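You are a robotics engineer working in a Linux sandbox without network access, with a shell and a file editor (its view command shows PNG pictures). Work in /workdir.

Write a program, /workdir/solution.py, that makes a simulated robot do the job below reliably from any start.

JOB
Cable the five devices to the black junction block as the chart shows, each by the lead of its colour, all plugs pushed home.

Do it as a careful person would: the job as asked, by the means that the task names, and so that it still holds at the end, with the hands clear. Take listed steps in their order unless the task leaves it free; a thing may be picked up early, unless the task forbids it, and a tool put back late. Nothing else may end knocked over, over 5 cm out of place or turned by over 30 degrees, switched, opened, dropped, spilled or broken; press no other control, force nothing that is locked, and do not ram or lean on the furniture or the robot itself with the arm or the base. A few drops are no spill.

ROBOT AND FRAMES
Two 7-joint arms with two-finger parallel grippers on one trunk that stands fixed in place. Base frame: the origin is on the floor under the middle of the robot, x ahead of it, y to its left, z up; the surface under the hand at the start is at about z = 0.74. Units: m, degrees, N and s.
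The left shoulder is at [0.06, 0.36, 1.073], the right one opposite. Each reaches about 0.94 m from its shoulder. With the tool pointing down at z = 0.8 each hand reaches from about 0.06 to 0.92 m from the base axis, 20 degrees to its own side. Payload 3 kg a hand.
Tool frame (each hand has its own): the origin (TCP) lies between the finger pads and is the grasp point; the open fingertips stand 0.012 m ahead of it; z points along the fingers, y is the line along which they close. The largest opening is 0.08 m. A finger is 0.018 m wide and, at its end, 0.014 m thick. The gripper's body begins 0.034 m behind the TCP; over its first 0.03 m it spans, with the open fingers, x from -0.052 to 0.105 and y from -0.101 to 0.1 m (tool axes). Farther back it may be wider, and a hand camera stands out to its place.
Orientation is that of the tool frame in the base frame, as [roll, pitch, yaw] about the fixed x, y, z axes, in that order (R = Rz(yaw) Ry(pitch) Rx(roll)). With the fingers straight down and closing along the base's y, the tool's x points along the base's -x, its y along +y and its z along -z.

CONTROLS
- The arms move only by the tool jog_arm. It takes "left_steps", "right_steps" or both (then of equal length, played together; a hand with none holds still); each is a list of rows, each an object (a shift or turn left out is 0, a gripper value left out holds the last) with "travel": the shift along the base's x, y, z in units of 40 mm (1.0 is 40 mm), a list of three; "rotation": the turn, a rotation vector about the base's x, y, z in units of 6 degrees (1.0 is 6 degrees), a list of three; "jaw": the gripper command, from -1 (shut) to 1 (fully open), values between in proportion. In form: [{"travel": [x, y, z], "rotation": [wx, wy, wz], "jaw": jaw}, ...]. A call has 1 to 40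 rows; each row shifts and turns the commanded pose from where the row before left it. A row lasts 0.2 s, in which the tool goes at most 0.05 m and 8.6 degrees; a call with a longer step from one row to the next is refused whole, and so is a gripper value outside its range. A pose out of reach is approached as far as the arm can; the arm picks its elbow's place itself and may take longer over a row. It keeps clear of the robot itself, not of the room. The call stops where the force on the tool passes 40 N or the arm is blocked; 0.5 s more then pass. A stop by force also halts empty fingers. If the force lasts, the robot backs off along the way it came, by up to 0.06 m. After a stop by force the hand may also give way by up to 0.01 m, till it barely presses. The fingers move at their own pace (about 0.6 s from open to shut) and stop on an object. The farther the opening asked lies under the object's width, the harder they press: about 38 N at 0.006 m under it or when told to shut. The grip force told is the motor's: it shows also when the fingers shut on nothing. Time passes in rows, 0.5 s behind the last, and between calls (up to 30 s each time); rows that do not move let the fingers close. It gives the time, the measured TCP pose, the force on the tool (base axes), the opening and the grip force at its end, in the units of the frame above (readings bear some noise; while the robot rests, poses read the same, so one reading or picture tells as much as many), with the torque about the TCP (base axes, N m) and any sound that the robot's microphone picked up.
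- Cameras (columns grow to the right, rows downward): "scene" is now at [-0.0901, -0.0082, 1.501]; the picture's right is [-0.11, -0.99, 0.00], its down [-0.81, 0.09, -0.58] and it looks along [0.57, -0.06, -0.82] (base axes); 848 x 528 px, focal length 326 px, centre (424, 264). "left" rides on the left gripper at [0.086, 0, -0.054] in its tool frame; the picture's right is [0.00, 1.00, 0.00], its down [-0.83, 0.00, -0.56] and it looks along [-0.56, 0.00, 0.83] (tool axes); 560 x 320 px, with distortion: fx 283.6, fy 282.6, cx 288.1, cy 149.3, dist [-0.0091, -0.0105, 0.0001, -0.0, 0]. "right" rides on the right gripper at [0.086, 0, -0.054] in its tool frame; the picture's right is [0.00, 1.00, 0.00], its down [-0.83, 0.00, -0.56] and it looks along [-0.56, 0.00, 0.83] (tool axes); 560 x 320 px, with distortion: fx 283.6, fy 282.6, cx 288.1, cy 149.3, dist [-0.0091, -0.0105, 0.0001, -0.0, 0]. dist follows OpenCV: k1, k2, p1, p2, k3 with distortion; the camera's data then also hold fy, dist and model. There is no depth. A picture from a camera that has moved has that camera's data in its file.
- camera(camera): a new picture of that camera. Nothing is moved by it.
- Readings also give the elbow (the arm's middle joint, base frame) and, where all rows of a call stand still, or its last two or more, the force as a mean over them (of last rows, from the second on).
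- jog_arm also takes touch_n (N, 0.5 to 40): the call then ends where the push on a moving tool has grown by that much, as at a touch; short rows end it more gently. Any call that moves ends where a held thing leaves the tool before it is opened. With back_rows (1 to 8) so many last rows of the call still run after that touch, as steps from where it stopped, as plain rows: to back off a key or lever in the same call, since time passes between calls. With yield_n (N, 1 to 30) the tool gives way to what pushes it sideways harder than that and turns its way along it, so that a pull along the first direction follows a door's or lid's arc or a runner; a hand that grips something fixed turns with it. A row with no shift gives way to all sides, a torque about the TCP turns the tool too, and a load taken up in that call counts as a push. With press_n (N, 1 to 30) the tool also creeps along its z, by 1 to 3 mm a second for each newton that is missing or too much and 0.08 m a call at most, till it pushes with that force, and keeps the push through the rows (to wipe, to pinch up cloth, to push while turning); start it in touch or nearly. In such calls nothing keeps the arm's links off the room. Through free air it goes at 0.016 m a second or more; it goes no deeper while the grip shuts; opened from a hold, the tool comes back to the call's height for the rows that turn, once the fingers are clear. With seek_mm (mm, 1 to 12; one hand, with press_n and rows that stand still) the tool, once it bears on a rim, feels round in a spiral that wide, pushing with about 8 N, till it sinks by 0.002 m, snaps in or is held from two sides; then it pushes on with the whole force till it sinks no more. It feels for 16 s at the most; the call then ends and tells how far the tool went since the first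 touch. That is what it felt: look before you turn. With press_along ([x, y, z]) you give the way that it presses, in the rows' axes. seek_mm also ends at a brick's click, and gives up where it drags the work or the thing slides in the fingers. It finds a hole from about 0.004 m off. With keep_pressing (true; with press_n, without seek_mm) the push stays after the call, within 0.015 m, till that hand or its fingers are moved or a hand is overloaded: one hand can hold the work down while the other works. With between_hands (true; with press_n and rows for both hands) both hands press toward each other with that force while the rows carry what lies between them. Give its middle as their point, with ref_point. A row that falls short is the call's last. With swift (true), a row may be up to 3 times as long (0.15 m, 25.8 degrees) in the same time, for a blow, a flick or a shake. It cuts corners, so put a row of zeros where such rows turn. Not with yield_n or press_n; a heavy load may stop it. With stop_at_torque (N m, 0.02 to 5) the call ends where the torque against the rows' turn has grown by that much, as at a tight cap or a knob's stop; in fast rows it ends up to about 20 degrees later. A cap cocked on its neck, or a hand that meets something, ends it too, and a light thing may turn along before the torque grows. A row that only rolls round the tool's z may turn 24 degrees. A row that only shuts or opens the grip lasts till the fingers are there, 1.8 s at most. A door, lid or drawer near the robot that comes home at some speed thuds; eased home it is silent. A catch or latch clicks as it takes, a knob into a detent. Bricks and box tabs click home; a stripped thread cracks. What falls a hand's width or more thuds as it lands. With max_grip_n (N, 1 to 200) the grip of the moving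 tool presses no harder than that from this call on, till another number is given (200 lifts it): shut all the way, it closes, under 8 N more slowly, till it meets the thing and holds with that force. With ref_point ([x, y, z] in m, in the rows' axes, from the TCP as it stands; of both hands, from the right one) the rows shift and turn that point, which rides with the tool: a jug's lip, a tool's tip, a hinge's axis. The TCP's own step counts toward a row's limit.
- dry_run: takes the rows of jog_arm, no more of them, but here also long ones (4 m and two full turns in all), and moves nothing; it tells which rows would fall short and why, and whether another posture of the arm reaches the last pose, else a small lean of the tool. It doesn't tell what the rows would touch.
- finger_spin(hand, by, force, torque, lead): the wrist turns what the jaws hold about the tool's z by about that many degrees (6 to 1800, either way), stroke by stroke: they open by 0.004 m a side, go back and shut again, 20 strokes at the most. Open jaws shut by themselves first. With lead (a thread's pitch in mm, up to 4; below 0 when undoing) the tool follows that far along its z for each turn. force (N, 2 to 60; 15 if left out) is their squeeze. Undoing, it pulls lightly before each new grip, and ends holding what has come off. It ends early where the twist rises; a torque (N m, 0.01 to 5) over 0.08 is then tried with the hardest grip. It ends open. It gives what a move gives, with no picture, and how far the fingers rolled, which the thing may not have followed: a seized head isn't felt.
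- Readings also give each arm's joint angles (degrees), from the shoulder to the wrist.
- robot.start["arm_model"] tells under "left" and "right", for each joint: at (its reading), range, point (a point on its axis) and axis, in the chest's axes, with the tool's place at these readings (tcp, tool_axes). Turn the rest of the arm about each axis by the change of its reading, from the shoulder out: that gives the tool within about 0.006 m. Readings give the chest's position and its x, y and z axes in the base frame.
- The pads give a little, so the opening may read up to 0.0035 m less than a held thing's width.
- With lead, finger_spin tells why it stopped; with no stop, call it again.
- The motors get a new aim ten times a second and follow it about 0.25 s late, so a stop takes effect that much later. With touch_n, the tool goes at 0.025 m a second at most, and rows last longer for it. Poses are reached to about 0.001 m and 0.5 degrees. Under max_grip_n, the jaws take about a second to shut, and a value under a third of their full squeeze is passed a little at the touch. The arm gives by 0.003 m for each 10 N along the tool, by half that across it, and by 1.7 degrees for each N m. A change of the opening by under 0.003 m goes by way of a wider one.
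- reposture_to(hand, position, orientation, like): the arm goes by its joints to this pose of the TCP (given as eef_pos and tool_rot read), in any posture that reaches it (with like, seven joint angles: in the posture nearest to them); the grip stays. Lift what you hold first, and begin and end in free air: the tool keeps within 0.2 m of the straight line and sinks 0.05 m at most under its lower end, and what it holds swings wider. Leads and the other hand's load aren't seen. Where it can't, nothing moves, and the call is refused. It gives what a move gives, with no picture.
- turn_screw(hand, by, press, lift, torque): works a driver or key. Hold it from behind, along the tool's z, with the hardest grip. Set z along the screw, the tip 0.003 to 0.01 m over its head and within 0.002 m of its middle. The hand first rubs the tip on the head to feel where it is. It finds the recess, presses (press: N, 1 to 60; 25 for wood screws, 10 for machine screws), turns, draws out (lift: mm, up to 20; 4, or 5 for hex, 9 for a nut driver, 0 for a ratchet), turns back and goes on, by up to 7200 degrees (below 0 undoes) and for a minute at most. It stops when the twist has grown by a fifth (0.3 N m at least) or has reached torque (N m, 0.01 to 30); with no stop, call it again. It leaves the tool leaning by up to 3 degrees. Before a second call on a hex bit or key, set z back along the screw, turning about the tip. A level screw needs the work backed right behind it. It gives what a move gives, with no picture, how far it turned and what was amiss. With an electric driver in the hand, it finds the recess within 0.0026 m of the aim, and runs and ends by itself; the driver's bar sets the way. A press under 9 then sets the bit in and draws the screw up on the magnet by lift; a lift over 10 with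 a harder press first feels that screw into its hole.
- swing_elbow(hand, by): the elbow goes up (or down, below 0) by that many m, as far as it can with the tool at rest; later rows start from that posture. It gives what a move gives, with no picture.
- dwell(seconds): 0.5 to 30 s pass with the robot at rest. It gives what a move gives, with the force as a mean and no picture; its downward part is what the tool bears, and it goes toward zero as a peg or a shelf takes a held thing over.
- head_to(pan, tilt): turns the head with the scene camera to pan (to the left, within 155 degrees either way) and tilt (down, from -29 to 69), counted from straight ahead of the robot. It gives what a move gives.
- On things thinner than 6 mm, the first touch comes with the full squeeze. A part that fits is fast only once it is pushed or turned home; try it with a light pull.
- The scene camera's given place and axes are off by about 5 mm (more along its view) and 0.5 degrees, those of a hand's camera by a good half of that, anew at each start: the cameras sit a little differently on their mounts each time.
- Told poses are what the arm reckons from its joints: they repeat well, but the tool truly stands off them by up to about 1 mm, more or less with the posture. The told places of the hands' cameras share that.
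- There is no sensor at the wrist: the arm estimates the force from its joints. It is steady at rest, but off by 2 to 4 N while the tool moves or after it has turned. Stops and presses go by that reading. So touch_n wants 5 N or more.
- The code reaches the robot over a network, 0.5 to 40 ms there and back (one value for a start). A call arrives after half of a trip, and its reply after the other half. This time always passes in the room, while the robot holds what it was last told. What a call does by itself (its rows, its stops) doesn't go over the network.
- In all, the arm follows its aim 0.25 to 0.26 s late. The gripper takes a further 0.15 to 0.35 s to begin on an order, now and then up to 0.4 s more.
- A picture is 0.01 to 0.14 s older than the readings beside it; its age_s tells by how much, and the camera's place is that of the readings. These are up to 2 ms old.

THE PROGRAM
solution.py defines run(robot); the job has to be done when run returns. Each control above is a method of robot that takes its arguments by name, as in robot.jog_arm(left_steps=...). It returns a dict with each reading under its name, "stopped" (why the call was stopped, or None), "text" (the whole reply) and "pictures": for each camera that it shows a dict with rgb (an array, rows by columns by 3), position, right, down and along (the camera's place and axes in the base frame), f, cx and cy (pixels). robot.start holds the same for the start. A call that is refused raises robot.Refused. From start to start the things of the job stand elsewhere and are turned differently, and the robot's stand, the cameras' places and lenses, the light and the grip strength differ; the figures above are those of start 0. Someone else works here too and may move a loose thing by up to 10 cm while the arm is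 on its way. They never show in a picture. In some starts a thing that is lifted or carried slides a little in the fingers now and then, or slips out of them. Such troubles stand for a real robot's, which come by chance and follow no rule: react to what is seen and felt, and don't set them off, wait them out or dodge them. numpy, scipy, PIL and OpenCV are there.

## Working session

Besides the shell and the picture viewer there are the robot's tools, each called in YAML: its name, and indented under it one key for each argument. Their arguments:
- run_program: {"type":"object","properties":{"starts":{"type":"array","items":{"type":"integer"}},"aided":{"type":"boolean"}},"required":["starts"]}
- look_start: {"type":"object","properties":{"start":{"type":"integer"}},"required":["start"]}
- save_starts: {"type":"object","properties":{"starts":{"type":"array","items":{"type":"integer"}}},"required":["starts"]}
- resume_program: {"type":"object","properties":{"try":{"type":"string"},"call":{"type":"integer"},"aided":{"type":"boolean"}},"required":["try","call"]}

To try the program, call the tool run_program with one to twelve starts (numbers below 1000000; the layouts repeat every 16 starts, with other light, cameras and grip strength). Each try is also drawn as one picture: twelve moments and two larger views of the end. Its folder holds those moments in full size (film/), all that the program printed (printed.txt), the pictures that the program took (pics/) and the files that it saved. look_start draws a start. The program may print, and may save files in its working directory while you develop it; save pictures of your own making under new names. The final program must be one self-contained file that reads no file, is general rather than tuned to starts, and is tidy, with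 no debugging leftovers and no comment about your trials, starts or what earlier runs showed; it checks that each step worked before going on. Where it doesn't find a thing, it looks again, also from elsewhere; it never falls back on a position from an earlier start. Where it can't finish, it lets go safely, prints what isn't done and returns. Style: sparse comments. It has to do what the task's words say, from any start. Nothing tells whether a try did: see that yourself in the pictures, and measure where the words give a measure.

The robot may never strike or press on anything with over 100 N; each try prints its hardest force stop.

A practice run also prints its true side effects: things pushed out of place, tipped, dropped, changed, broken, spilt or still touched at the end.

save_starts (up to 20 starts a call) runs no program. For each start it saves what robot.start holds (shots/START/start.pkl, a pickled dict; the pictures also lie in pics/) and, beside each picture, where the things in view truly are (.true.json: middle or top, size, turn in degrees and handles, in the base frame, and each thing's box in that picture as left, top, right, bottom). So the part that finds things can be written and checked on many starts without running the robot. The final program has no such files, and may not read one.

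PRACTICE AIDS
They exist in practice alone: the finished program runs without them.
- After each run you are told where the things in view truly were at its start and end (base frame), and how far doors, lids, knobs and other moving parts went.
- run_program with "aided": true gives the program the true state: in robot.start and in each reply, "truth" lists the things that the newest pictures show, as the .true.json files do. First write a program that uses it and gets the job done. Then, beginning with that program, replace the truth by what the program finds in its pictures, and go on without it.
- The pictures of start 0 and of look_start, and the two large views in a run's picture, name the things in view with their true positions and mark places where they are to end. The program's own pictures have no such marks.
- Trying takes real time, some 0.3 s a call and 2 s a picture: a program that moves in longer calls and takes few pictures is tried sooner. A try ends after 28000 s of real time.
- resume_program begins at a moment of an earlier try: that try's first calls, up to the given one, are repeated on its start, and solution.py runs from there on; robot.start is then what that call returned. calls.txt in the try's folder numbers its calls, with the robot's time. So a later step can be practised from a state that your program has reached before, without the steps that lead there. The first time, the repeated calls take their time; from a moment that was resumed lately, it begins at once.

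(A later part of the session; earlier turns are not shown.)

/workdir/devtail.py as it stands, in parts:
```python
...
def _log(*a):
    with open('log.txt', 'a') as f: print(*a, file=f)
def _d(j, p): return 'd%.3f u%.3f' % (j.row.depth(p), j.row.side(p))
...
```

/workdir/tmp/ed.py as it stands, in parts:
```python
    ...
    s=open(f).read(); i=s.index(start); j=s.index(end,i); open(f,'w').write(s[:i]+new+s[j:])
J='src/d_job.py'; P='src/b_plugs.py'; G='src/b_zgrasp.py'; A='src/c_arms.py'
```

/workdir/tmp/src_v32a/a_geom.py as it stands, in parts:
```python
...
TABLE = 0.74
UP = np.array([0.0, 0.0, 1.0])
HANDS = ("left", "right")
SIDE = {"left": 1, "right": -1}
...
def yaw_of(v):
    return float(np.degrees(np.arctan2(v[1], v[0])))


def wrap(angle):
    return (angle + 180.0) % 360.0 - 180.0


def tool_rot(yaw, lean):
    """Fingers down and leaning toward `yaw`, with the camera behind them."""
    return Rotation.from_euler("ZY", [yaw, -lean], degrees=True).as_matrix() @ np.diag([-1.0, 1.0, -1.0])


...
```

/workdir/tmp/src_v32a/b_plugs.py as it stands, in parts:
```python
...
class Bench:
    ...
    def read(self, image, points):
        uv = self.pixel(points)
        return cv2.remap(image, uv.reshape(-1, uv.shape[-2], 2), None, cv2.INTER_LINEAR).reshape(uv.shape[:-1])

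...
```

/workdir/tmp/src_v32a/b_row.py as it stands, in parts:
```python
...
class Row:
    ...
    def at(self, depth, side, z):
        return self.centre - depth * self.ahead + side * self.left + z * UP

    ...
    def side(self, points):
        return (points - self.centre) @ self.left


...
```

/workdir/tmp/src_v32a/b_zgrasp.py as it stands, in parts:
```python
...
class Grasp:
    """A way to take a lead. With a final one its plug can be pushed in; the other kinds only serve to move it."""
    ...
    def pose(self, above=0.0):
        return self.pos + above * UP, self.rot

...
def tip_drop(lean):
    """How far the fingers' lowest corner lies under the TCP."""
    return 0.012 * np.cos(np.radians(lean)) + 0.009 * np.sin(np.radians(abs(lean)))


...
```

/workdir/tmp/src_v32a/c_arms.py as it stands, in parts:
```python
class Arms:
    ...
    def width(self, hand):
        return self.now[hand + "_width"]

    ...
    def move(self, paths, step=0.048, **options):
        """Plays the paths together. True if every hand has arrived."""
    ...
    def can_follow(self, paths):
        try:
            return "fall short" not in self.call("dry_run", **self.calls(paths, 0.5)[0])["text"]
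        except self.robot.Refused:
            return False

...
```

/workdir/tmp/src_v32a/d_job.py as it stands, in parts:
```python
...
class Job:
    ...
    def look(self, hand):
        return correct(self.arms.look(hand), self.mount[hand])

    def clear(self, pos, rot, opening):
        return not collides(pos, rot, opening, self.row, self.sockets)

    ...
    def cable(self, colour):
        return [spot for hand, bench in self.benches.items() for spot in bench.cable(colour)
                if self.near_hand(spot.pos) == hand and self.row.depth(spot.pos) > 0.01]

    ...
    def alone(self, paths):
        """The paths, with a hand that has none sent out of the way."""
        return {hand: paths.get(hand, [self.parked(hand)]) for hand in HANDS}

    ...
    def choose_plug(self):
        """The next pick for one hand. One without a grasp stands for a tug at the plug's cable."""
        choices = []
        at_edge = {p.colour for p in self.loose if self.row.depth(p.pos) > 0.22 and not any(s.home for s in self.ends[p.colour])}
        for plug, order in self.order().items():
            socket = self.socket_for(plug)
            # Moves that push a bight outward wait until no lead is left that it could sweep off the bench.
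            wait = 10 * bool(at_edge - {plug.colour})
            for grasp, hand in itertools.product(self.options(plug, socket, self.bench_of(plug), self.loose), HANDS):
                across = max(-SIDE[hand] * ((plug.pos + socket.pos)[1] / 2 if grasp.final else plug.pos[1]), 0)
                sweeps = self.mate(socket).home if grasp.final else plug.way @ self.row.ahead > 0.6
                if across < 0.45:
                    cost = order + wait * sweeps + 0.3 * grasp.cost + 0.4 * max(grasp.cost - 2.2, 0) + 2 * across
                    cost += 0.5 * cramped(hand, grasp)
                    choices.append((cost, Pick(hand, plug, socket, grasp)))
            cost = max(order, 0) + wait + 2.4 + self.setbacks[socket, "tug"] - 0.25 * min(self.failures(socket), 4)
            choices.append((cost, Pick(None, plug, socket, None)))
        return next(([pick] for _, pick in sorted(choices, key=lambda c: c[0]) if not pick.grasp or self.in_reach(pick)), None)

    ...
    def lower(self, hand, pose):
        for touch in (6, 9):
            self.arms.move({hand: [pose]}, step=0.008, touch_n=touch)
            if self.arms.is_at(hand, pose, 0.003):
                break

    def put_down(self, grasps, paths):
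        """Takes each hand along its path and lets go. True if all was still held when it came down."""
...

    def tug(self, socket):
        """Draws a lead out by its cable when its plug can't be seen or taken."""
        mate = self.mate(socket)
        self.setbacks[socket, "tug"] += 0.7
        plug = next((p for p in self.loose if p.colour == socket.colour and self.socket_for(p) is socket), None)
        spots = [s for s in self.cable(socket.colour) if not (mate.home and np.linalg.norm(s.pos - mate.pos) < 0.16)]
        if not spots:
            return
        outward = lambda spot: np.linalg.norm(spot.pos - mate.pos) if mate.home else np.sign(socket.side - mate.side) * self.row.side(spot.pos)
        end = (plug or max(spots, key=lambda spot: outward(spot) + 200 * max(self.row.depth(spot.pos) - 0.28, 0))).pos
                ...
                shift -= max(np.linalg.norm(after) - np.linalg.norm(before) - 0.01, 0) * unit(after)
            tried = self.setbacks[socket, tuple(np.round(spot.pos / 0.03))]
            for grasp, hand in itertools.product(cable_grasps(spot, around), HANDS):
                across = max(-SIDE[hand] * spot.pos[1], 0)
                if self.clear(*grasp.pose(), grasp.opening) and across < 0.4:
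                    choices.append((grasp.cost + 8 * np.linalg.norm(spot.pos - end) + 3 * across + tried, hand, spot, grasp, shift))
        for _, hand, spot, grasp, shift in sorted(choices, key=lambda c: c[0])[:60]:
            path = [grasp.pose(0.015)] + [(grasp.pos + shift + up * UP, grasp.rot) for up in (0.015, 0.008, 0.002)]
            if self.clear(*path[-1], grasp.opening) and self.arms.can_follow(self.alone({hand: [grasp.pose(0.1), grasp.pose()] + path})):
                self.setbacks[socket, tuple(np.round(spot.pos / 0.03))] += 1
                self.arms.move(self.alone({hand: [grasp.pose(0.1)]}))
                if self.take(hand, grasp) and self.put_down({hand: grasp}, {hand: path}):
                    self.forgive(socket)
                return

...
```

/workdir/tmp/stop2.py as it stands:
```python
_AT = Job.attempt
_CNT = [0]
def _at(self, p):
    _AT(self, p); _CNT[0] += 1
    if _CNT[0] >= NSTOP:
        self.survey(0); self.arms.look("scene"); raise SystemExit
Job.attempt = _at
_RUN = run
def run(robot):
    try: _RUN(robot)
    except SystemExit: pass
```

View /workdir/tmp/a.png

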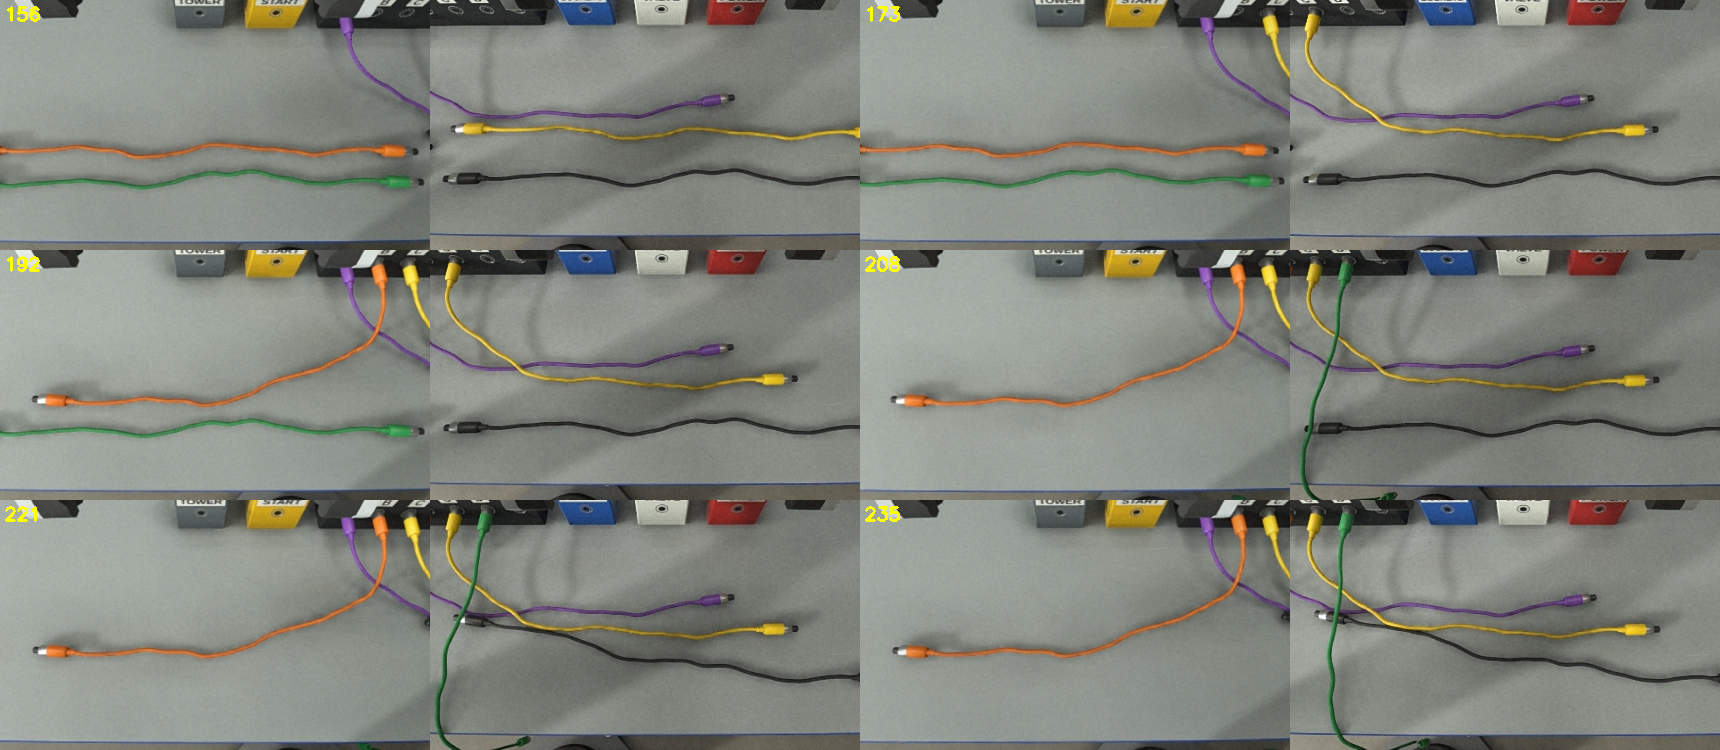

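```bash
cd /workdir; python - <<'E'
p='src/d_job.py'; s=open(p).read()
s=s.replace('''    def tug(self, socket):
''','''    def rake(self, socket):
        """Sweeps a seated lead that hangs over the edge along the bench, so that it runs up between the open fingers."""
        mate = self.mate(socket)
        way = np.sign(socket.side - mate.side)
        self.setbacks[socket, "rake"] += 1
        spots = sorted(self.cable(socket.colour), key=lambda spot: abs(self.row.depth(spot.pos) - 0.275))[:3]
        for spot, lean, hand in itertools.product(spots, (0, -22, 22), HANDS):
            z, rot = TABLE + 0.0008 + tip_drop(lean), tool_rot(self.row.yaw, lean)
            depth = self.row.depth(spot.pos)
            track = [(self.row.at(d, side, z), rot) for d, side in
                     ((depth, self.row.side(spot.pos)), (depth, mate.side + 0.25 * way), (0.21, mate.side + 0.48 * way))]
            above = (track[0][0] + 0.08 * UP, rot, 0.04)
            if depth > 0.2 and self.arms.can_follow(self.alone({hand: [above] + track})) and self.arms.move(self.alone({hand: [above]})):
                self.lower(hand, track[0])
                self.arms.move({hand: track[1:]}, step=0.01, touch_n=12)
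                return True
        return False

    def tug(self, socket):
''')
s=s.replace('''        choices = []
        for spot in sorted(spots, key=lambda s: np.linalg.norm(s.pos - end))[:14]:
''','''        if mate.home and not plug and self.row.depth(end) > 0.285 and self.setbacks[socket, "rake"] < 3 and self.rake(socket):
            return
        choices = []
        for spot in sorted(spots, key=lambda s: np.linalg.norm(s.pos - end))[:14]:
''')
open(p,'w').write(s)
E
echo '_wrap(Job, "rake", lambda j, r, s: _log("  raked", r, s.colour, [_d(j, j.arms.pose(h)[0]) for h in HANDS], j.arms.now["stopped"]))' >> devtail.py
python mkres2.py 051_start59 "NSTOP=1
$(cat tmp/stop2.py)"
```

```text
1420 solution.py
```

resume_program:
  try: "051_start59"
  call: 173

```text
start 59: the program ran to its end; ended at 358 s after 24 calls; force stops 0; side effects: none; picture: runs/057_start59/film.png
truly, at the start (base frame, m): orange lead middle [0.41, 0.061, 0.745]; orange plug middle [0.442, 0.33, 0.747], turned 174.0 degrees; orange plug middle [0.419, -0.207, 0.747], turned -166.0 degrees; green lead middle [0.305, -0.121, 0.743]; green plug middle [0.286, 0.151, 0.747], turned -176.0 degrees; green plug middle [0.323, -0.392, 0.747], turned -176.0 degrees; purple lead middle [0.502, -0.047, 0.743]; purple plug middle [0.5, 0.225, 0.747], turned -180.0 degrees; purple plug middle [0.504, -0.319, 0.747], turned -180.0 degrees; yellow lead middle [0.426, 0.024, 0.743]; yellow plug middle [0.389, 0.292, 0.747], turned -179.0 degrees; yellow plug middle [0.466, -0.243, 0.747], turned -176.0 degrees; black lead middle [0.347, -0.011, 0.743]; black plug middle [0.342, 0.261, 0.747], turned -179.0 degrees; black plug middle [0.353, -0.283, 0.747], turned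 -179.0 degrees; cabling chart middle [0.771, -0.119, 0.918], turned -93.0 degrees
truly, at the end (base frame, m): orange lead middle [0.394, 0.23, 0.751]; orange plug middle [0.361, 0.493, 0.748], turned 177.0 degrees; orange plug middle [0.537, 0.046, 0.782], turned -90.0 degrees; green lead middle [0.407, 0.152, 0.754]; green plug middle [0.306, 0.379, 0.748], turned -131.0 degrees; green plug middle [0.535, -0.044, 0.782], turned -95.0 degrees; purple lead middle [0.422, -0.107, 0.751]; purple plug middle [0.537, 0.091, 0.782], turned 91.0 degrees; purple plug middle [0.426, -0.373, 0.748], turned -171.0 degrees; yellow lead middle [0.404, -0.19, 0.75]; yellow plug middle [0.537, 0.0, 0.781], turned 91.0 degrees; yellow plug middle [0.382, -0.455, 0.748], turned -179.0 degrees; black lead middle [0.32, -0.317, 0.743]; black plug middle [0.319, -0.046, 0.747], turned -179.0 degrees; black plug middle [0.318, -0.588, 0.747], turned 180.0 degrees
```

```bash
cd /workdir; cat runs/057_start59/log.txt | cut -c1-320
```

```text
home [('purple', np.True_), ('orange', np.True_), ('yellow', np.True_), ('green', np.True_)]
T314 survey v8 or(195,489,86|0.82) ye(171,-449,-88|0.90) pu(129,-365,-81|0.89) bl(236,-580,-90|0.90) bl(236,-51,91|0.83)
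  choose (None, 'green', 'd-0.000 u0.191', 'to 0.191', None)
    move ['left'] {'step': 0.01, 'touch_n': 12} SHORT None stopped in row 40 (left hand): the force on the tool changed by as much as was asked; the commanded pose now l 
  raked True green ['d0.231 u0.357', 'd0.132 u-0.596'] stopped in row 40 (left hand): the force on the tool changed by as much as was asked; the commanded pose now lies on the row's line, as far along as the tool got
  tugged green 0.191
    move ['left'] {} SHORT None None [(array([0.326, 0.356, 0.934]), array([ 120.,   30., -138.,  164., -130.,  -33.,  118.]))]
    climbed left [0.326 0.356 0.934] [ 120.   30. -138.  164. -130.  -33.  118.]
    reposture left True [  5. -32.   5. 150.   5.  77.   7.] 350.9
    reposture right True [  4. -33.   5. 151.   5.  77.   6.] 353.6
T354 survey v10 or(195,488,87|0.83) ye(171,-447,-89|0.90) gr(244,375,139|0.84) pu(129,-366,-82|0.90) bl(235,-50,91|0.90) bl(235,-581,-91|0.88)
```

```bash
cd /workdir; ls runs/057_start59/film runs/057_start59/pics | grep png; cat runs/057_start59/calls.txt | tail -26
```

```text
00_292s.png
01_292s.png
02_308s.png
03_308s.png
04_308s.png
05_341s.png
06_341s.png
07_358s.png
08_358s.png
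09_358s.png
10_358s.png
11_358s.png
212_left.png
213_right.png
215_left.png
216_right.png
218_left.png
219_right.png
221_left.png
222_right.png
232_left.png
233_right.png
234_scene.png
172 301.6 s jog_arm
173 304.5 s jog_arm
174 306.1 s jog_arm
175 308.5 s jog_arm
176 308.5 s camera
177 308.6 s camera
178 309.9 s jog_arm
179 309.9 s camera
180 310.0 s camera
181 311.5 s jog_arm
182 311.5 s camera
183 311.5 s camera
184 314.0 s jog_arm
185 314.1 s camera
186 314.2 s camera
187 317.7 s dry_run
188 320.8 s jog_arm
189 324.6 s jog_arm
190 340.8 s jog_arm
191 343.9 s jog_arm
192 345.2 s jog_arm
193 350.9 s reposture_to
194 353.6 s reposture_to
195 353.6 s camera
196 353.7 s camera
197 358.2 s camera
```

View /workdir/runs/057_start59/film.png

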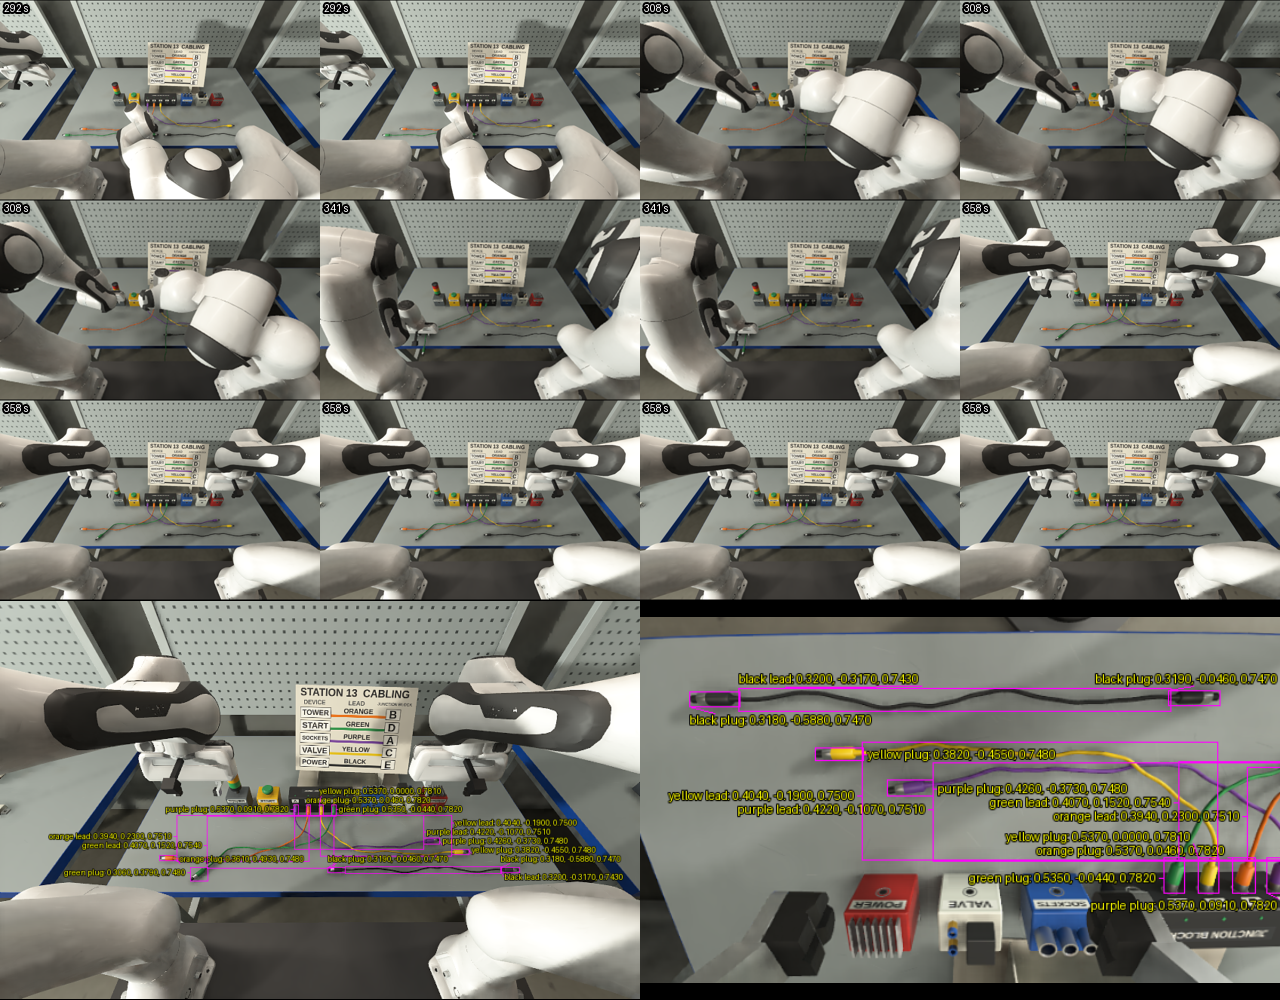

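```bash
cd /workdir; python - <<'E'
p='src/d_job.py'; s=open(p).read()
s=s.replace("(depth, mate.side + 0.25 * way), (0.21, mate.side + 0.48 * way))]","(depth, mate.side + 0.22 * way), (0.18, mate.side + 0.4 * way))]")
s=s.replace("                self.arms.move({hand: track[1:]}, step=0.01, touch_n=12)\n","                mate.doubtful |= not self.arms.move({hand: track[1:]}, step=0.01, touch_n=10)\n")
open(p,'w').write(s)
E
python mkres2.py 051_start59
```

```text
1420 solution.py
```

resume_program:
  try: "051_start59"
  call: 173

```text
start 59: the program ran to its end; ended at 596 s after 150 calls; force stops 0; side effects: none; picture: runs/058_start59/film.png
truly, at the start (base frame, m): orange lead middle [0.41, 0.061, 0.745]; orange plug middle [0.442, 0.33, 0.747], turned 174.0 degrees; orange plug middle [0.419, -0.207, 0.747], turned -166.0 degrees; green lead middle [0.305, -0.121, 0.743]; green plug middle [0.286, 0.151, 0.747], turned -176.0 degrees; green plug middle [0.323, -0.392, 0.747], turned -176.0 degrees; purple lead middle [0.502, -0.047, 0.743]; purple plug middle [0.5, 0.225, 0.747], turned -180.0 degrees; purple plug middle [0.504, -0.319, 0.747], turned -180.0 degrees; yellow lead middle [0.426, 0.024, 0.743]; yellow plug middle [0.389, 0.292, 0.747], turned -179.0 degrees; yellow plug middle [0.466, -0.243, 0.747], turned -176.0 degrees; black lead middle [0.347, -0.011, 0.743]; black plug middle [0.342, 0.261, 0.747], turned -179.0 degrees; black plug middle [0.353, -0.283, 0.747], turned -179.0 degrees; cabling chart middle [0.771, -0.119, 0.918], turned -93.0 degrees
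truly, at the end (base frame, m): orange lead middle [0.405, 0.171, 0.76]; orange plug middle [0.537, 0.3, 0.782], turned 90.0 degrees; orange plug middle [0.537, 0.046, 0.782], turned -90.0 degrees; green lead middle [0.402, 0.08, 0.761]; green plug middle [0.537, 0.19, 0.782], turned 90.0 degrees; green plug middle [0.537, -0.046, 0.781], turned -89.0 degrees; purple lead middle [0.41, -0.05, 0.757]; purple plug middle [0.537, 0.091, 0.782], turned 91.0 degrees; purple plug middle [0.537, -0.19, 0.781], turned -89.0 degrees; yellow lead middle [0.413, -0.149, 0.758]; yellow plug middle [0.537, 0.0, 0.781], turned 91.0 degrees; yellow plug middle [0.537, -0.3, 0.782], turned -90.0 degrees; black lead middle [0.417, -0.25, 0.759]; black plug middle [0.537, -0.092, 0.782], turned 90.0 degrees; black plug middle [0.537, -0.41, 0.782], turned -90.0 degrees
time 596.2 home 10 cpu 48
```

```bash
cd /workdir; cat runs/058_start59/log.txt | cut -c1-220
```

```text
home [('purple', np.True_), ('orange', np.True_), ('yellow', np.True_), ('green', np.True_)]
T315 survey v8 or(195,489,86|0.82) ye(171,-449,-88|0.89) pu(129,-365,-81|0.90) bl(235,-581,-90|0.88) bl(236,-51,92|0.80)
  choose (None, 'green', 'd-0.000 u0.191', 'to 0.191', None)
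    move ['left'] {'step': 0.01, 'touch_n': 10} SHORT None stopped in row 22 (left hand): the force on the tool changed by as much as was asked; the commanded pose now l 
  raked True green ['d0.266 u0.184', 'd0.131 u-0.597'] stopped in row 22 (left hand): the force on the tool changed by as much as was asked; the commanded pose now lies on the row's line, as far along as the tool got
  tugged green 0.191
    move ['left'] {} SHORT None None [(array([0.289, 0.182, 0.802]), array([  5.,   2.,  29., 174., -13.,   4.,  47.]))]
    climbed left [0.289 0.182 0.802] [  5.   2.  29. 174. -13.   4.  47.]
    reposture left True [  4. -32.   5. 150.   5.  77.   6.] 342.2
    reposture right True [  4. -33.   5. 151.   4.  77.   6.] 345.0
T346 survey v10 or(195,488,86|0.83) ye(170,-449,-89|0.89) pu(129,-366,-82|0.89) bl(235,-50,91|0.93) bl(235,-582,-90|0.90)
  choose (None, 'green', 'd-0.000 u0.191', 'to 0.191', None)
    move ['left'] {'step': 0.01, 'touch_n': 10} SHORT None stopped in row 33 (left hand): the force on the tool changed by as much as was asked; the commanded pose now l 
  raked True green ['d0.211 u0.302', 'd0.133 u-0.598'] stopped in row 33 (left hand): the force on the tool changed by as much as was asked; the commanded pose now lies on the row's line, as far along as the tool got
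  tugged green 0.191
    move ['left'] {} SHORT None None [(array([0.344, 0.3  , 0.804]), array([-37.,   2.,  45., 174., -12.,   5.,  19.]))]
    climbed left [0.344 0.3   0.804] [-37.   2.  45. 174. -12.   5.  19.]
    reposture left True [  4. -33.   5. 150.   5.  77.   6.] 375.1
    reposture right True [  5. -33.   4. 151.   4.  77.   6.] 377.3
T378 survey v12 or(195,488,87|0.83) ye(170,-449,-89|0.90) gr(138,398,91|0.82) pu(129,-366,-82|0.91) bl(235,-49,91|0.90) bl(235,-582,-91|0.88)
  choose ('left', 'black', 'd0.235 u-0.049', 'to -0.090', ('final', 91, 20, 0.0))
  close v13 ('off', array([0.5, 0.5, 0. ]), 0.89, 'final', 20, 'z0.7556', 0.0)
  take True w 0.0139 z0.7554
  push True [ 0.5  0.6 -1.9] w 0.0139 snap stopped in row 11 (left hand): the force on the tool changed by as muc [-72. -76. 114. 106.  79.  44.   8.]
    reposture left True [  4. -32.   5. 150.   5.  77.   7.] 406.9
T407 survey v15 or(195,488,87|0.82) ye(168,-449,-92|0.89) gr(138,399,91|0.82) pu(129,-366,-82|0.88) bl(234,-539,-101|0.91)
  choose ('left', 'green', 'd0.138 u0.399', 'to 0.191', ('final', 91, 20, 0.0))
  close v16 ('off', array([1.5, 0.5, 0. ]), 0.78, 'final', 20, 'z0.7556', 0.0)
  take True w 0.0139 z0.7549
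  push True [ 3.   1.4 -3.5] w 0.0139 snap stopped in row 5 (left hand): it sank and bears again, or is held from [-138.  -27.  163.  145.   12.   -8.   16.]
      from [-19.1  -0.6   1. ] 
      ~ [-6.7  0.3 -1.1] F[-2.  1. -0.] w0.0140 None : the force on the tool changed by as much as was asked; the commanded pose now lies on the row's line, as far along as th
      ~ [-14.5  -0.8   1.7] F[ 3.  1. -0.] w0.0140 None 
      ~ [ 3.   1.4 -3.5] F[-1.  0. -1.] w0.0139 snap : it sank and bears again, or is held from two sides; the commanded pose is now the measured one
T449 survey v18 or(195,488,87|0.82) ye(167,-449,-93|0.89) pu(128,-365,-82|0.89) bl(234,-539,-101|0.91)
  choose ('left', 'orange', 'd0.195 u0.488', 'to 0.301', ('final', 87, 20, 0.0))
  close v19 ('off', array([2. , 1.5, 0. ]), 0.83, 'final', 20, 'z0.7556', 0.0)
  take True w 0.0139 z0.7546
  push True [ 0.7  1.1 -1.5] w 0.0139 snap stopped in row 11 (left hand): the force on the tool changed by as muc [-150.  -28.  149.  145.  -56.  -15.   61.]
    reposture left True [  5. -32.   5. 150.   5.  77.   7.] 478.5
T478 survey v21 ye(168,-449,-92|0.89) pu(129,-366,-81|0.89) bl(234,-539,-101|0.91)
  choose ('right', 'purple', 'd0.129 u-0.366', 'to -0.189', ('final', -81, 20, 0.0))
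  close v22 ('off', array([0.5, 0. , 0. ]), 0.85, 'final', 20, 'z0.7556', 0.0)
  take True w 0.014 z0.7557
  push True [0.3 0.8 0.4] w 0.0139 snap stopped in row 11 (right hand): the force on the tool changed by as mu [-139.  -26.  164.  146.   14.   -9.   14.]
T504 survey v24 ye(162,-430,-86|0.91) bl(227,-508,-96|0.93)
  choose ('right', 'yellow', 'd0.162 u-0.430', 'to -0.298', ('final', -86, 20, 0.0))
  close v25 ('off', array([ 0.5, -0.5,  0. ]), 0.89, 'final', 20, 'z0.7556', 0.0)
  take True w 0.0139 z0.7556
  push True [0.8 0.9 0.6] w 0.0139 snap stopped in row 11 (right hand): the force on the tool changed by as mu [-150.  -27.  149.  146.  -49.  -16.   54.]
    reposture right True [  4. -33.   5. 150.   5.  77.   6.] 532.9
T533 survey v27 bl(228,-501,-92|0.93)
  choose ('right', 'black', 'd0.228 u-0.501', 'to -0.408', ('final', -92, 20, 0.0))
  close v28 ('off', array([-0. , -0.5,  0. ]), 0.91, 'final', 20, 'z0.7556', 0.0)
  take True w 0.0139 z0.7557
  push True [1.2 0.8 0.2] w 0.0139 snap stopped in row 10 (right hand): the force on the tool changed by as mu [-156.  -35.  137.  138.  -78.  -27.   71.]
    reposture left True [  4. -33.   5. 150.   5.  77.   7.] 556.5
    climbed right [ 0.48  -0.4    1.069] [-40. -25.  16. 170. -52. -33.  38.]
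    reposture right True [  3. -33.   6. 150.   5.  77.   6.] 561.9
T562 survey v30 
  take True w 0.014 z0.7880
    HEARD pop jog_arm
  push True [0.6 0.6 0.3] w 0.014 snap stopped in row 5 (right hand): it sank and bears again, or is held fro [ 22.  31.   7. 126. -66.  14.  91.]
  retested green -0.044 True False
T584 survey v32 
  check_row v38 []
```

```bash
cd /workdir; python - <<'E'
p='src/d_job.py'; s=open(p).read()
s=s.replace("""        for spot, lean, hand in itertools.product(spots, (0, -22, 22), HANDS):
""","""        far_first = sorted(HANDS, key=lambda hand: SIDE[hand] * (mate.side + 0.2 * way))
        for hand, lean, spot in itertools.product(far_first, (0, -22), spots):
""")
open(p,'w').write(s)
E
python mkres2.py 051_start59 "NSTOP=1
$(cat tmp/stop2.py)"
```

```text
1421 solution.py
```

resume_program:
  try: "051_start59"
  call: 173

```text
start 59: the program ran to its end; ended at 349 s after 21 calls; force stops 0; side effects: none; picture: runs/059_start59/film.png
truly, at the start (base frame, m): orange lead middle [0.41, 0.061, 0.745]; orange plug middle [0.442, 0.33, 0.747], turned 174.0 degrees; orange plug middle [0.419, -0.207, 0.747], turned -166.0 degrees; green lead middle [0.305, -0.121, 0.743]; green plug middle [0.286, 0.151, 0.747], turned -176.0 degrees; green plug middle [0.323, -0.392, 0.747], turned -176.0 degrees; purple lead middle [0.502, -0.047, 0.743]; purple plug middle [0.5, 0.225, 0.747], turned -180.0 degrees; purple plug middle [0.504, -0.319, 0.747], turned -180.0 degrees; yellow lead middle [0.426, 0.024, 0.743]; yellow plug middle [0.389, 0.292, 0.747], turned -179.0 degrees; yellow plug middle [0.466, -0.243, 0.747], turned -176.0 degrees; black lead middle [0.347, -0.011, 0.743]; black plug middle [0.342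, 0.261, 0.747], turned -179.0 degrees; black plug middle [0.353, -0.283, 0.747], turned -179.0 degrees; cabling chart middle [0.771, -0.119, 0.918], turned -93.0 degrees
truly, at the end (base frame, m): orange lead middle [0.394, 0.23, 0.752]; orange plug middle [0.361, 0.494, 0.748], turned 176.0 degrees; orange plug middle [0.537, 0.046, 0.782], turned -90.0 degrees; green lead middle [0.31, 0.012, 0.711]; green plug middle [0.218, 0.031, 0.505], turned -65.0 degrees; green plug middle [0.536, -0.044, 0.782], turned -94.0 degrees; purple lead middle [0.422, -0.108, 0.751]; purple plug middle [0.537, 0.091, 0.782], turned 91.0 degrees; purple plug middle [0.426, -0.374, 0.748], turned -171.0 degrees; yellow lead middle [0.405, -0.191, 0.75]; yellow plug middle [0.537, 0.0, 0.781], turned 91.0 degrees; yellow plug middle [0.384, -0.457, 0.748], turned 180.0 degrees; black lead middle [0.32, -0.317, 0.743]; black plug middle [0.319, -0.046, 0.747], turned -179.0 degrees; black plug middle [0.318, -0.588, 0.747], turned 180.0 degrees
```

```bash
cd /workdir; cat runs/059_start59/log.txt | cut -c1-220
```

```text
home [('purple', np.True_), ('orange', np.True_), ('yellow', np.True_), ('green', np.True_)]
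T315 survey v8 or(195,488,86|0.82) ye(171,-449,-89|0.90) pu(129,-366,-81|0.89) bl(235,-581,-91|0.87) bl(235,-51,92|0.82)
  choose (None, 'green', 'd-0.000 u0.191', 'to 0.191', None)
    move ['right'] {'step': 0.01, 'touch_n': 10} SHORT None stopped in row 32 (right hand): the force on the tool changed by as much as was asked; the commanded pose now  
  raked True green ['d0.134 u0.601', 'd0.223 u0.270'] stopped in row 32 (right hand): the force on the tool changed by as much as was asked; the commanded pose now lies on the row's line, as far along as the tool got
  tugged green 0.191
T346 survey v10 or(195,488,86|0.82) ye(169,-449,-90|0.88) pu(129,-365,-81|0.89) bl(235,-49,92|0.92) bl(235,-581,-91|0.88)
```

```bash
cd /workdir; ls runs/059_start59/film; cat runs/059_start59/calls.txt | tail -9
```

```text
00_302s.png
01_302s.png
02_321s.png
03_321s.png
04_321s.png
05_341s.png
06_341s.png
07_349s.png
08_349s.png
09_349s.png
10_349s.png
11_349s.png
186 315.5 s camera
187 320.7 s dry_run
188 323.6 s jog_arm
189 328.1 s jog_arm
190 340.9 s jog_arm
191 345.7 s jog_arm
192 345.7 s camera
193 345.8 s camera
194 349.4 s camera
```

View /workdir/runs/059_start59/film.png

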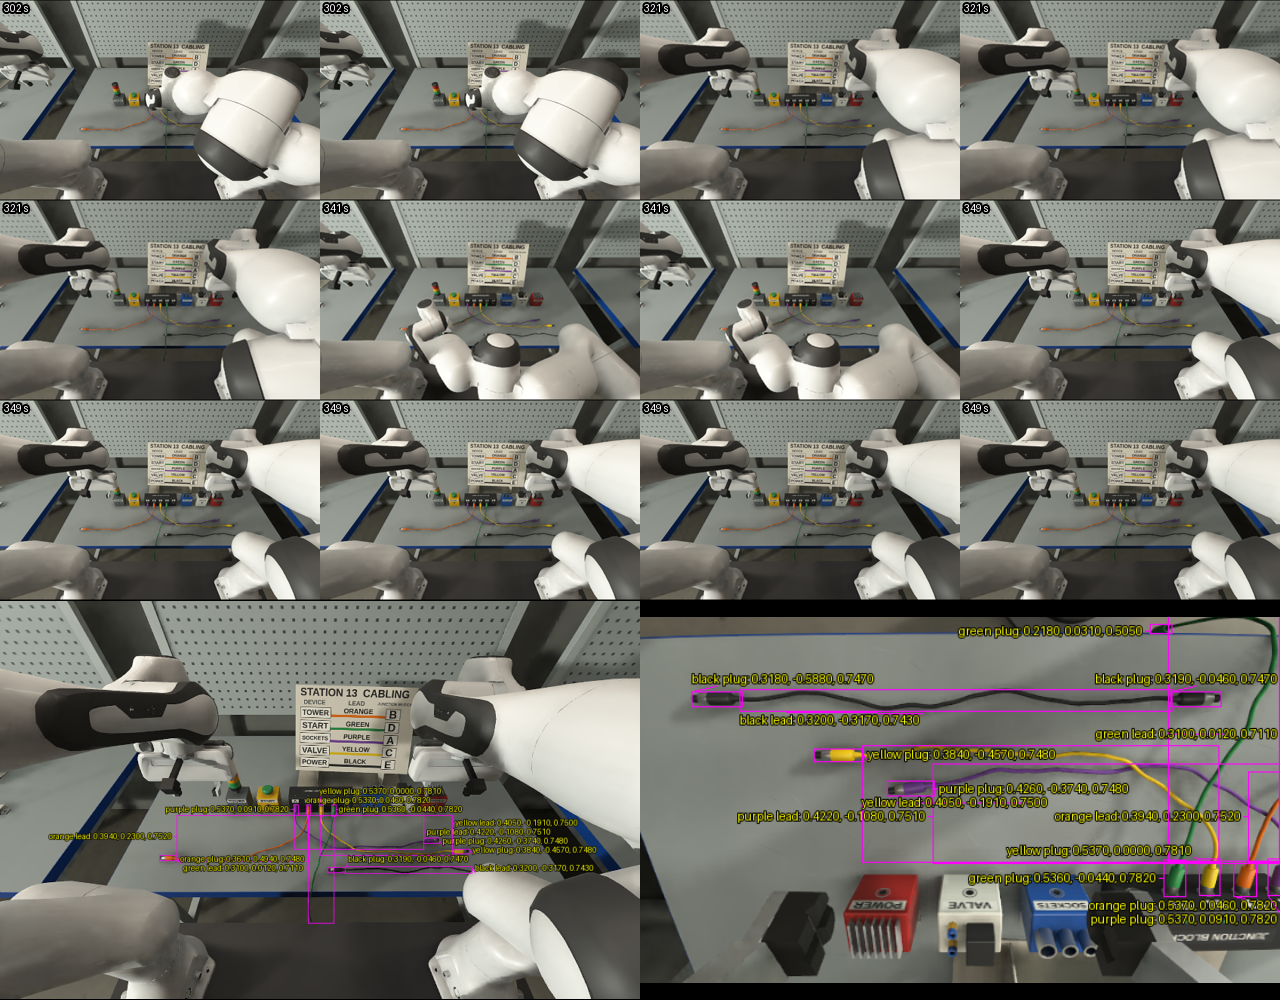

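```bash
cd /workdir; python - <<'E'
p='src/d_job.py'; s=open(p).read()
a=s.index("    def rake(self, socket):"); b=s.index("    def tug(self, socket):")
s=s[:a]+'''    def rake(self, socket):
        """Saves a seated lead that hangs over the edge: open fingers sweep most of it onto the bench, then shut and lift in the rest."""
        mate = self.mate(socket)
        way = np.sign(socket.side - mate.side)
        self.setbacks[socket, "rake"] += 1
        spots = sorted(self.cable(socket.colour), key=lambda spot: abs(self.row.depth(spot.pos) - 0.275))[:3]
        far_first = sorted(HANDS, key=lambda hand: SIDE[hand] * (mate.side + 0.2 * way))
        for hand, lean, spot in itertools.product(far_first, (0, -22), spots):
            z = TABLE + 0.0005 + tip_drop(lean)
            grasp = Grasp("cable", np.append(spot.pos[:2], z), self.row.yaw, lean, 0.04, 0)
            swept, *path = ((self.row.at(depth, mate.side + side * way, z + up), tool_rot(self.row.yaw - turn * way, lean)) for depth, side, up, turn in
                            ((0.27, 0.26, 0, 0), (0.25, 0.23, 0.15, 0), (0.17, 0.28, 0.15, 80), (0.17, 0.29, 0.01, 80), (0.17, 0.29, 0.002, 80)))
            above = (*grasp.pose(0.08), grasp.opening)
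            if self.arms.can_follow(self.alone({hand: [above, grasp.pose(), swept, *path]})) and self.arms.move(self.alone({hand: [above]})):
                self.lower(hand, grasp.pose())
                if self.arms.move({hand: [swept]}, step=0.01, touch_n=10) and self.arms.move({hand: [0.0]}, max_grip_n=200):
                    self.put_down({hand: grasp}, {hand: path})
                mate.doubtful = True
                return True
        return False

'''+s[b:]
open(p,'w').write(s)
E
python mkres2.py 051_start59 "NSTOP=1
$(cat tmp/stop2.py)"
```

```text
1423 solution.py
```

resume_program:
  try: "051_start59"
  call: 173

```text
start 59: the program ran to its end; ended at 342 s after 21 calls; force stops 0; side effects: none; picture: runs/060_start59/film.png
truly, at the start (base frame, m): orange lead middle [0.41, 0.061, 0.745]; orange plug middle [0.442, 0.33, 0.747], turned 174.0 degrees; orange plug middle [0.419, -0.207, 0.747], turned -166.0 degrees; green lead middle [0.305, -0.121, 0.743]; green plug middle [0.286, 0.151, 0.747], turned -176.0 degrees; green plug middle [0.323, -0.392, 0.747], turned -176.0 degrees; purple lead middle [0.502, -0.047, 0.743]; purple plug middle [0.5, 0.225, 0.747], turned -180.0 degrees; purple plug middle [0.504, -0.319, 0.747], turned -180.0 degrees; yellow lead middle [0.426, 0.024, 0.743]; yellow plug middle [0.389, 0.292, 0.747], turned -179.0 degrees; yellow plug middle [0.466, -0.243, 0.747], turned -176.0 degrees; black lead middle [0.347, -0.011, 0.743]; black plug middle [0.342, 0.261, 0.747], turned -179.0 degrees; black plug middle [0.353, -0.283, 0.747], turned -179.0 degrees; cabling chart middle [0.771, -0.119, 0.918], turned -93.0 degrees
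truly, at the end (base frame, m): orange lead middle [0.394, 0.23, 0.752]; orange plug middle [0.361, 0.494, 0.748], turned 176.0 degrees; orange plug middle [0.537, 0.046, 0.782], turned -90.0 degrees; green lead middle [0.318, 0.047, 0.719]; green plug middle [0.222, 0.102, 0.524], turned -145.0 degrees; green plug middle [0.536, -0.044, 0.782], turned -95.0 degrees; purple lead middle [0.422, -0.108, 0.751]; purple plug middle [0.537, 0.091, 0.782], turned 91.0 degrees; purple plug middle [0.426, -0.374, 0.748], turned -171.0 degrees; yellow lead middle [0.404, -0.192, 0.751]; yellow plug middle [0.537, 0.0, 0.781], turned 91.0 degrees; yellow plug middle [0.383, -0.457, 0.748], turned -178.0 degrees; black lead middle [0.32, -0.317, 0.743]; black plug middle [0.319, -0.046, 0.747], turned -179.0 degrees; black plug middle [0.318, -0.588, 0.747], turned 180.0 degrees
```

```bash
cd /workdir; cat runs/060_start59/log.txt | cut -c1-220
```

```text
home [('purple', np.True_), ('orange', np.True_), ('yellow', np.True_), ('green', np.True_)]
T315 survey v8 or(195,489,86|0.82) ye(171,-449,-88|0.89) pu(129,-365,-81|0.90) bl(235,-581,-90|0.88) bl(236,-51,92|0.80)
  choose (None, 'green', 'd-0.000 u0.191', 'to 0.191', None)
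    move ['right'] {'step': 0.008, 'touch_n': 6} SHORT None stopped in row 10 (right hand): the force on the tool changed by as much as was asked; the commanded pose now  
    move ['right'] {'step': 0.01, 'touch_n': 10} SHORT None stopped in row 17 (right hand): the force on the tool changed by as much as was asked; the commanded pose now  
  raked True green ['d0.135 u0.602', 'd0.269 u0.141'] stopped in row 17 (right hand): the force on the tool changed by as much as was asked; the commanded pose now lies on the row's line, as far along as the tool got
  tugged green 0.191
T338 survey v10 or(195,489,86|0.83) ye(171,-449,-88|0.89) pu(128,-365,-81|0.90) bl(235,-50,91|0.92) bl(235,-581,-91|0.89)
```

```bash
cd /workdir; python - <<'E'
p='src/d_job.py'; s=open(p).read()
a=s.index("    def rake(self, socket):"); b=s.index("    def tug(self, socket):")
s=s[:a]+'''    def hoist_path(self, grasp, spot, socket):
        """Swings a cable up and round its seated plug, so that the end that hangs over the edge comes to lie along the row."""
        mate = self.mate(socket)
        way, pivot = np.sign(socket.side - mate.side), mate.pos - 0.04 * self.row.ahead
        reach, outward = np.linalg.norm(grasp.pos - pivot), spot.way * np.sign(-spot.way @ self.row.ahead)
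        turn = wrap(self.row.yaw + 80 * way - yaw_of(outward))
        path = [(grasp.pos + 0.1 * UP - 0.03 * outward, grasp.rot)]
        for out, along, up, part in ((0.46, 0.33, 0.71, 0.5), (0.25, 0.54, 0.67, 1), (0.3, 0.79, 0.25, 1), (0.38, 0.79, 0, 1)):
            pos = pivot + reach * (along * way * self.row.left - out * self.row.ahead + up * UP)
            path.append((pos, Rotation.from_euler("z", part * turn, degrees=True).as_matrix() @ grasp.rot))
        return path + [(np.append(pos[:2], grasp.pos[2] + 0.002), path[-1][1])]

'''+s[b:]
s=s.replace('''        if mate.home and not plug and self.row.depth(end) > 0.285 and self.setbacks[socket, "rake"] < 3 and self.rake(socket):
            return
''','''        hanging = mate.home and not plug and self.row.depth(end) > 0.285 and np.linalg.norm(end - mate.pos) < 0.4
''')
s=s.replace('''            if self.clear(*path[-1], grasp.opening) and self.arms.can_follow(''','''            path = self.hoist_path(grasp, spot, socket) if hanging else path
            if all(self.clear(*pose, grasp.opening) for pose in path) and self.arms.can_follow(''')
open(p,'w').write(s)
E
sed -i '/"rake"/d' devtail.py
cat > tmp/film.py <<'E'
_PD = Job.put_down
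def _pd(self, grasps, paths):
    ims = []
    (hand, path), = paths.items()
    for pose in path[:-2]:
        self.arms.move({hand: [pose]}, step=0.03); ims.append(self.arms.look("scene").rgb[170:480, 180:640])
        _log('   at', _d(self, self.arms.pose(hand)[0]), self.arms.pose(hand)[0][2], self.arms.now[hand + '_wrist_force'], self.arms.width(hand))
    r = _PD(self, grasps, {hand: path[-2:]}); ims.append(self.arms.look("scene").rgb[170:480, 180:640])
    while len(ims) % 3: ims.append(ims[-1] * 0)
    cv2.imwrite("m.png", np.vstack([np.hstack(ims[i:i + 3]) for i in range(0, len(ims), 3)])[..., ::-1])
    return r
Job.put_down = _pd
E
python mkres2.py 051_start59 "NSTOP=1
$(cat tmp/stop2.py tmp/film.py)"
```

```text
1413 solution.py
```

resume_program:
  try: "051_start59"
  call: 173

```text
start 59: the program ran to its end; ended at 351 s after 34 calls; force stops 0; side effects: none; picture: runs/061_start59/film.png
truly, at the start (base frame, m): orange lead middle [0.41, 0.061, 0.745]; orange plug middle [0.442, 0.33, 0.747], turned 174.0 degrees; orange plug middle [0.419, -0.207, 0.747], turned -166.0 degrees; green lead middle [0.305, -0.121, 0.743]; green plug middle [0.286, 0.151, 0.747], turned -176.0 degrees; green plug middle [0.323, -0.392, 0.747], turned -176.0 degrees; purple lead middle [0.502, -0.047, 0.743]; purple plug middle [0.5, 0.225, 0.747], turned -180.0 degrees; purple plug middle [0.504, -0.319, 0.747], turned -180.0 degrees; yellow lead middle [0.426, 0.024, 0.743]; yellow plug middle [0.389, 0.292, 0.747], turned -179.0 degrees; yellow plug middle [0.466, -0.243, 0.747], turned -176.0 degrees; black lead middle [0.347, -0.011, 0.743]; black plug middle [0.342, 0.261, 0.747], turned -179.0 degrees; black plug middle [0.353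, -0.283, 0.747], turned -179.0 degrees; cabling chart middle [0.771, -0.119, 0.918], turned -93.0 degrees
truly, at the end (base frame, m): orange lead middle [0.393, 0.23, 0.752]; orange plug middle [0.361, 0.494, 0.748], turned 177.0 degrees; orange plug middle [0.537, 0.046, 0.782], turned -91.0 degrees; green lead middle [0.312, 0.013, 0.717]; green plug middle [0.219, 0.043, 0.513], turned -79.0 degrees; green plug middle [0.537, -0.045, 0.782], turned -92.0 degrees; purple lead middle [0.422, -0.108, 0.751]; purple plug middle [0.537, 0.091, 0.782], turned 91.0 degrees; purple plug middle [0.426, -0.374, 0.748], turned -171.0 degrees; yellow lead middle [0.404, -0.192, 0.751]; yellow plug middle [0.537, 0.0, 0.781], turned 91.0 degrees; yellow plug middle [0.383, -0.457, 0.748], turned -178.0 degrees; black lead middle [0.32, -0.317, 0.743]; black plug middle [0.319, -0.046, 0.747], turned -179.0 degrees; black plug middle [0.318, -0.588, 0.747], turned 180.0 degrees
```

```bash
cd /workdir; cat runs/061_start59/log.txt | cut -c1-220
```

```text
home [('purple', np.True_), ('orange', np.True_), ('yellow', np.True_), ('green', np.True_)]
T316 survey v8 or(195,488,86|0.81) ye(171,-449,-89|0.88) pu(129,-366,-81|0.89) bl(235,-581,-91|0.88) bl(235,-51,92|0.78)
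  choose (None, 'green', 'd-0.000 u0.191', 'to 0.191', None)
  take True w 0.004 z0.7529
   at d0.266 u-0.012 0.8535 [-0.7, -0.9, 0.9] 0.004
   at d0.159 u0.041 0.9658 [1.6, -1.2, -2.0] 0.004
   at d0.104 u0.095 0.9555 [0.6, -2.0, -3.1] 0.004
   at d0.117 u0.159 0.8457 [1.5, -1.0, -2.9] 0.004
    move ['right'] {'step': 0.008, 'touch_n': 6} SHORT None stopped in row 4 (right hand): the force on the tool changed by as much as was asked; the commanded pose now l 
  put True d0.138 u0.160
  tugged green 0.191
T346 survey v15 or(195,488,87|0.83) ye(171,-449,-88|0.89) pu(129,-365,-82|0.88) bl(235,-49,92|0.90) bl(235,-581,-90|0.88)
```

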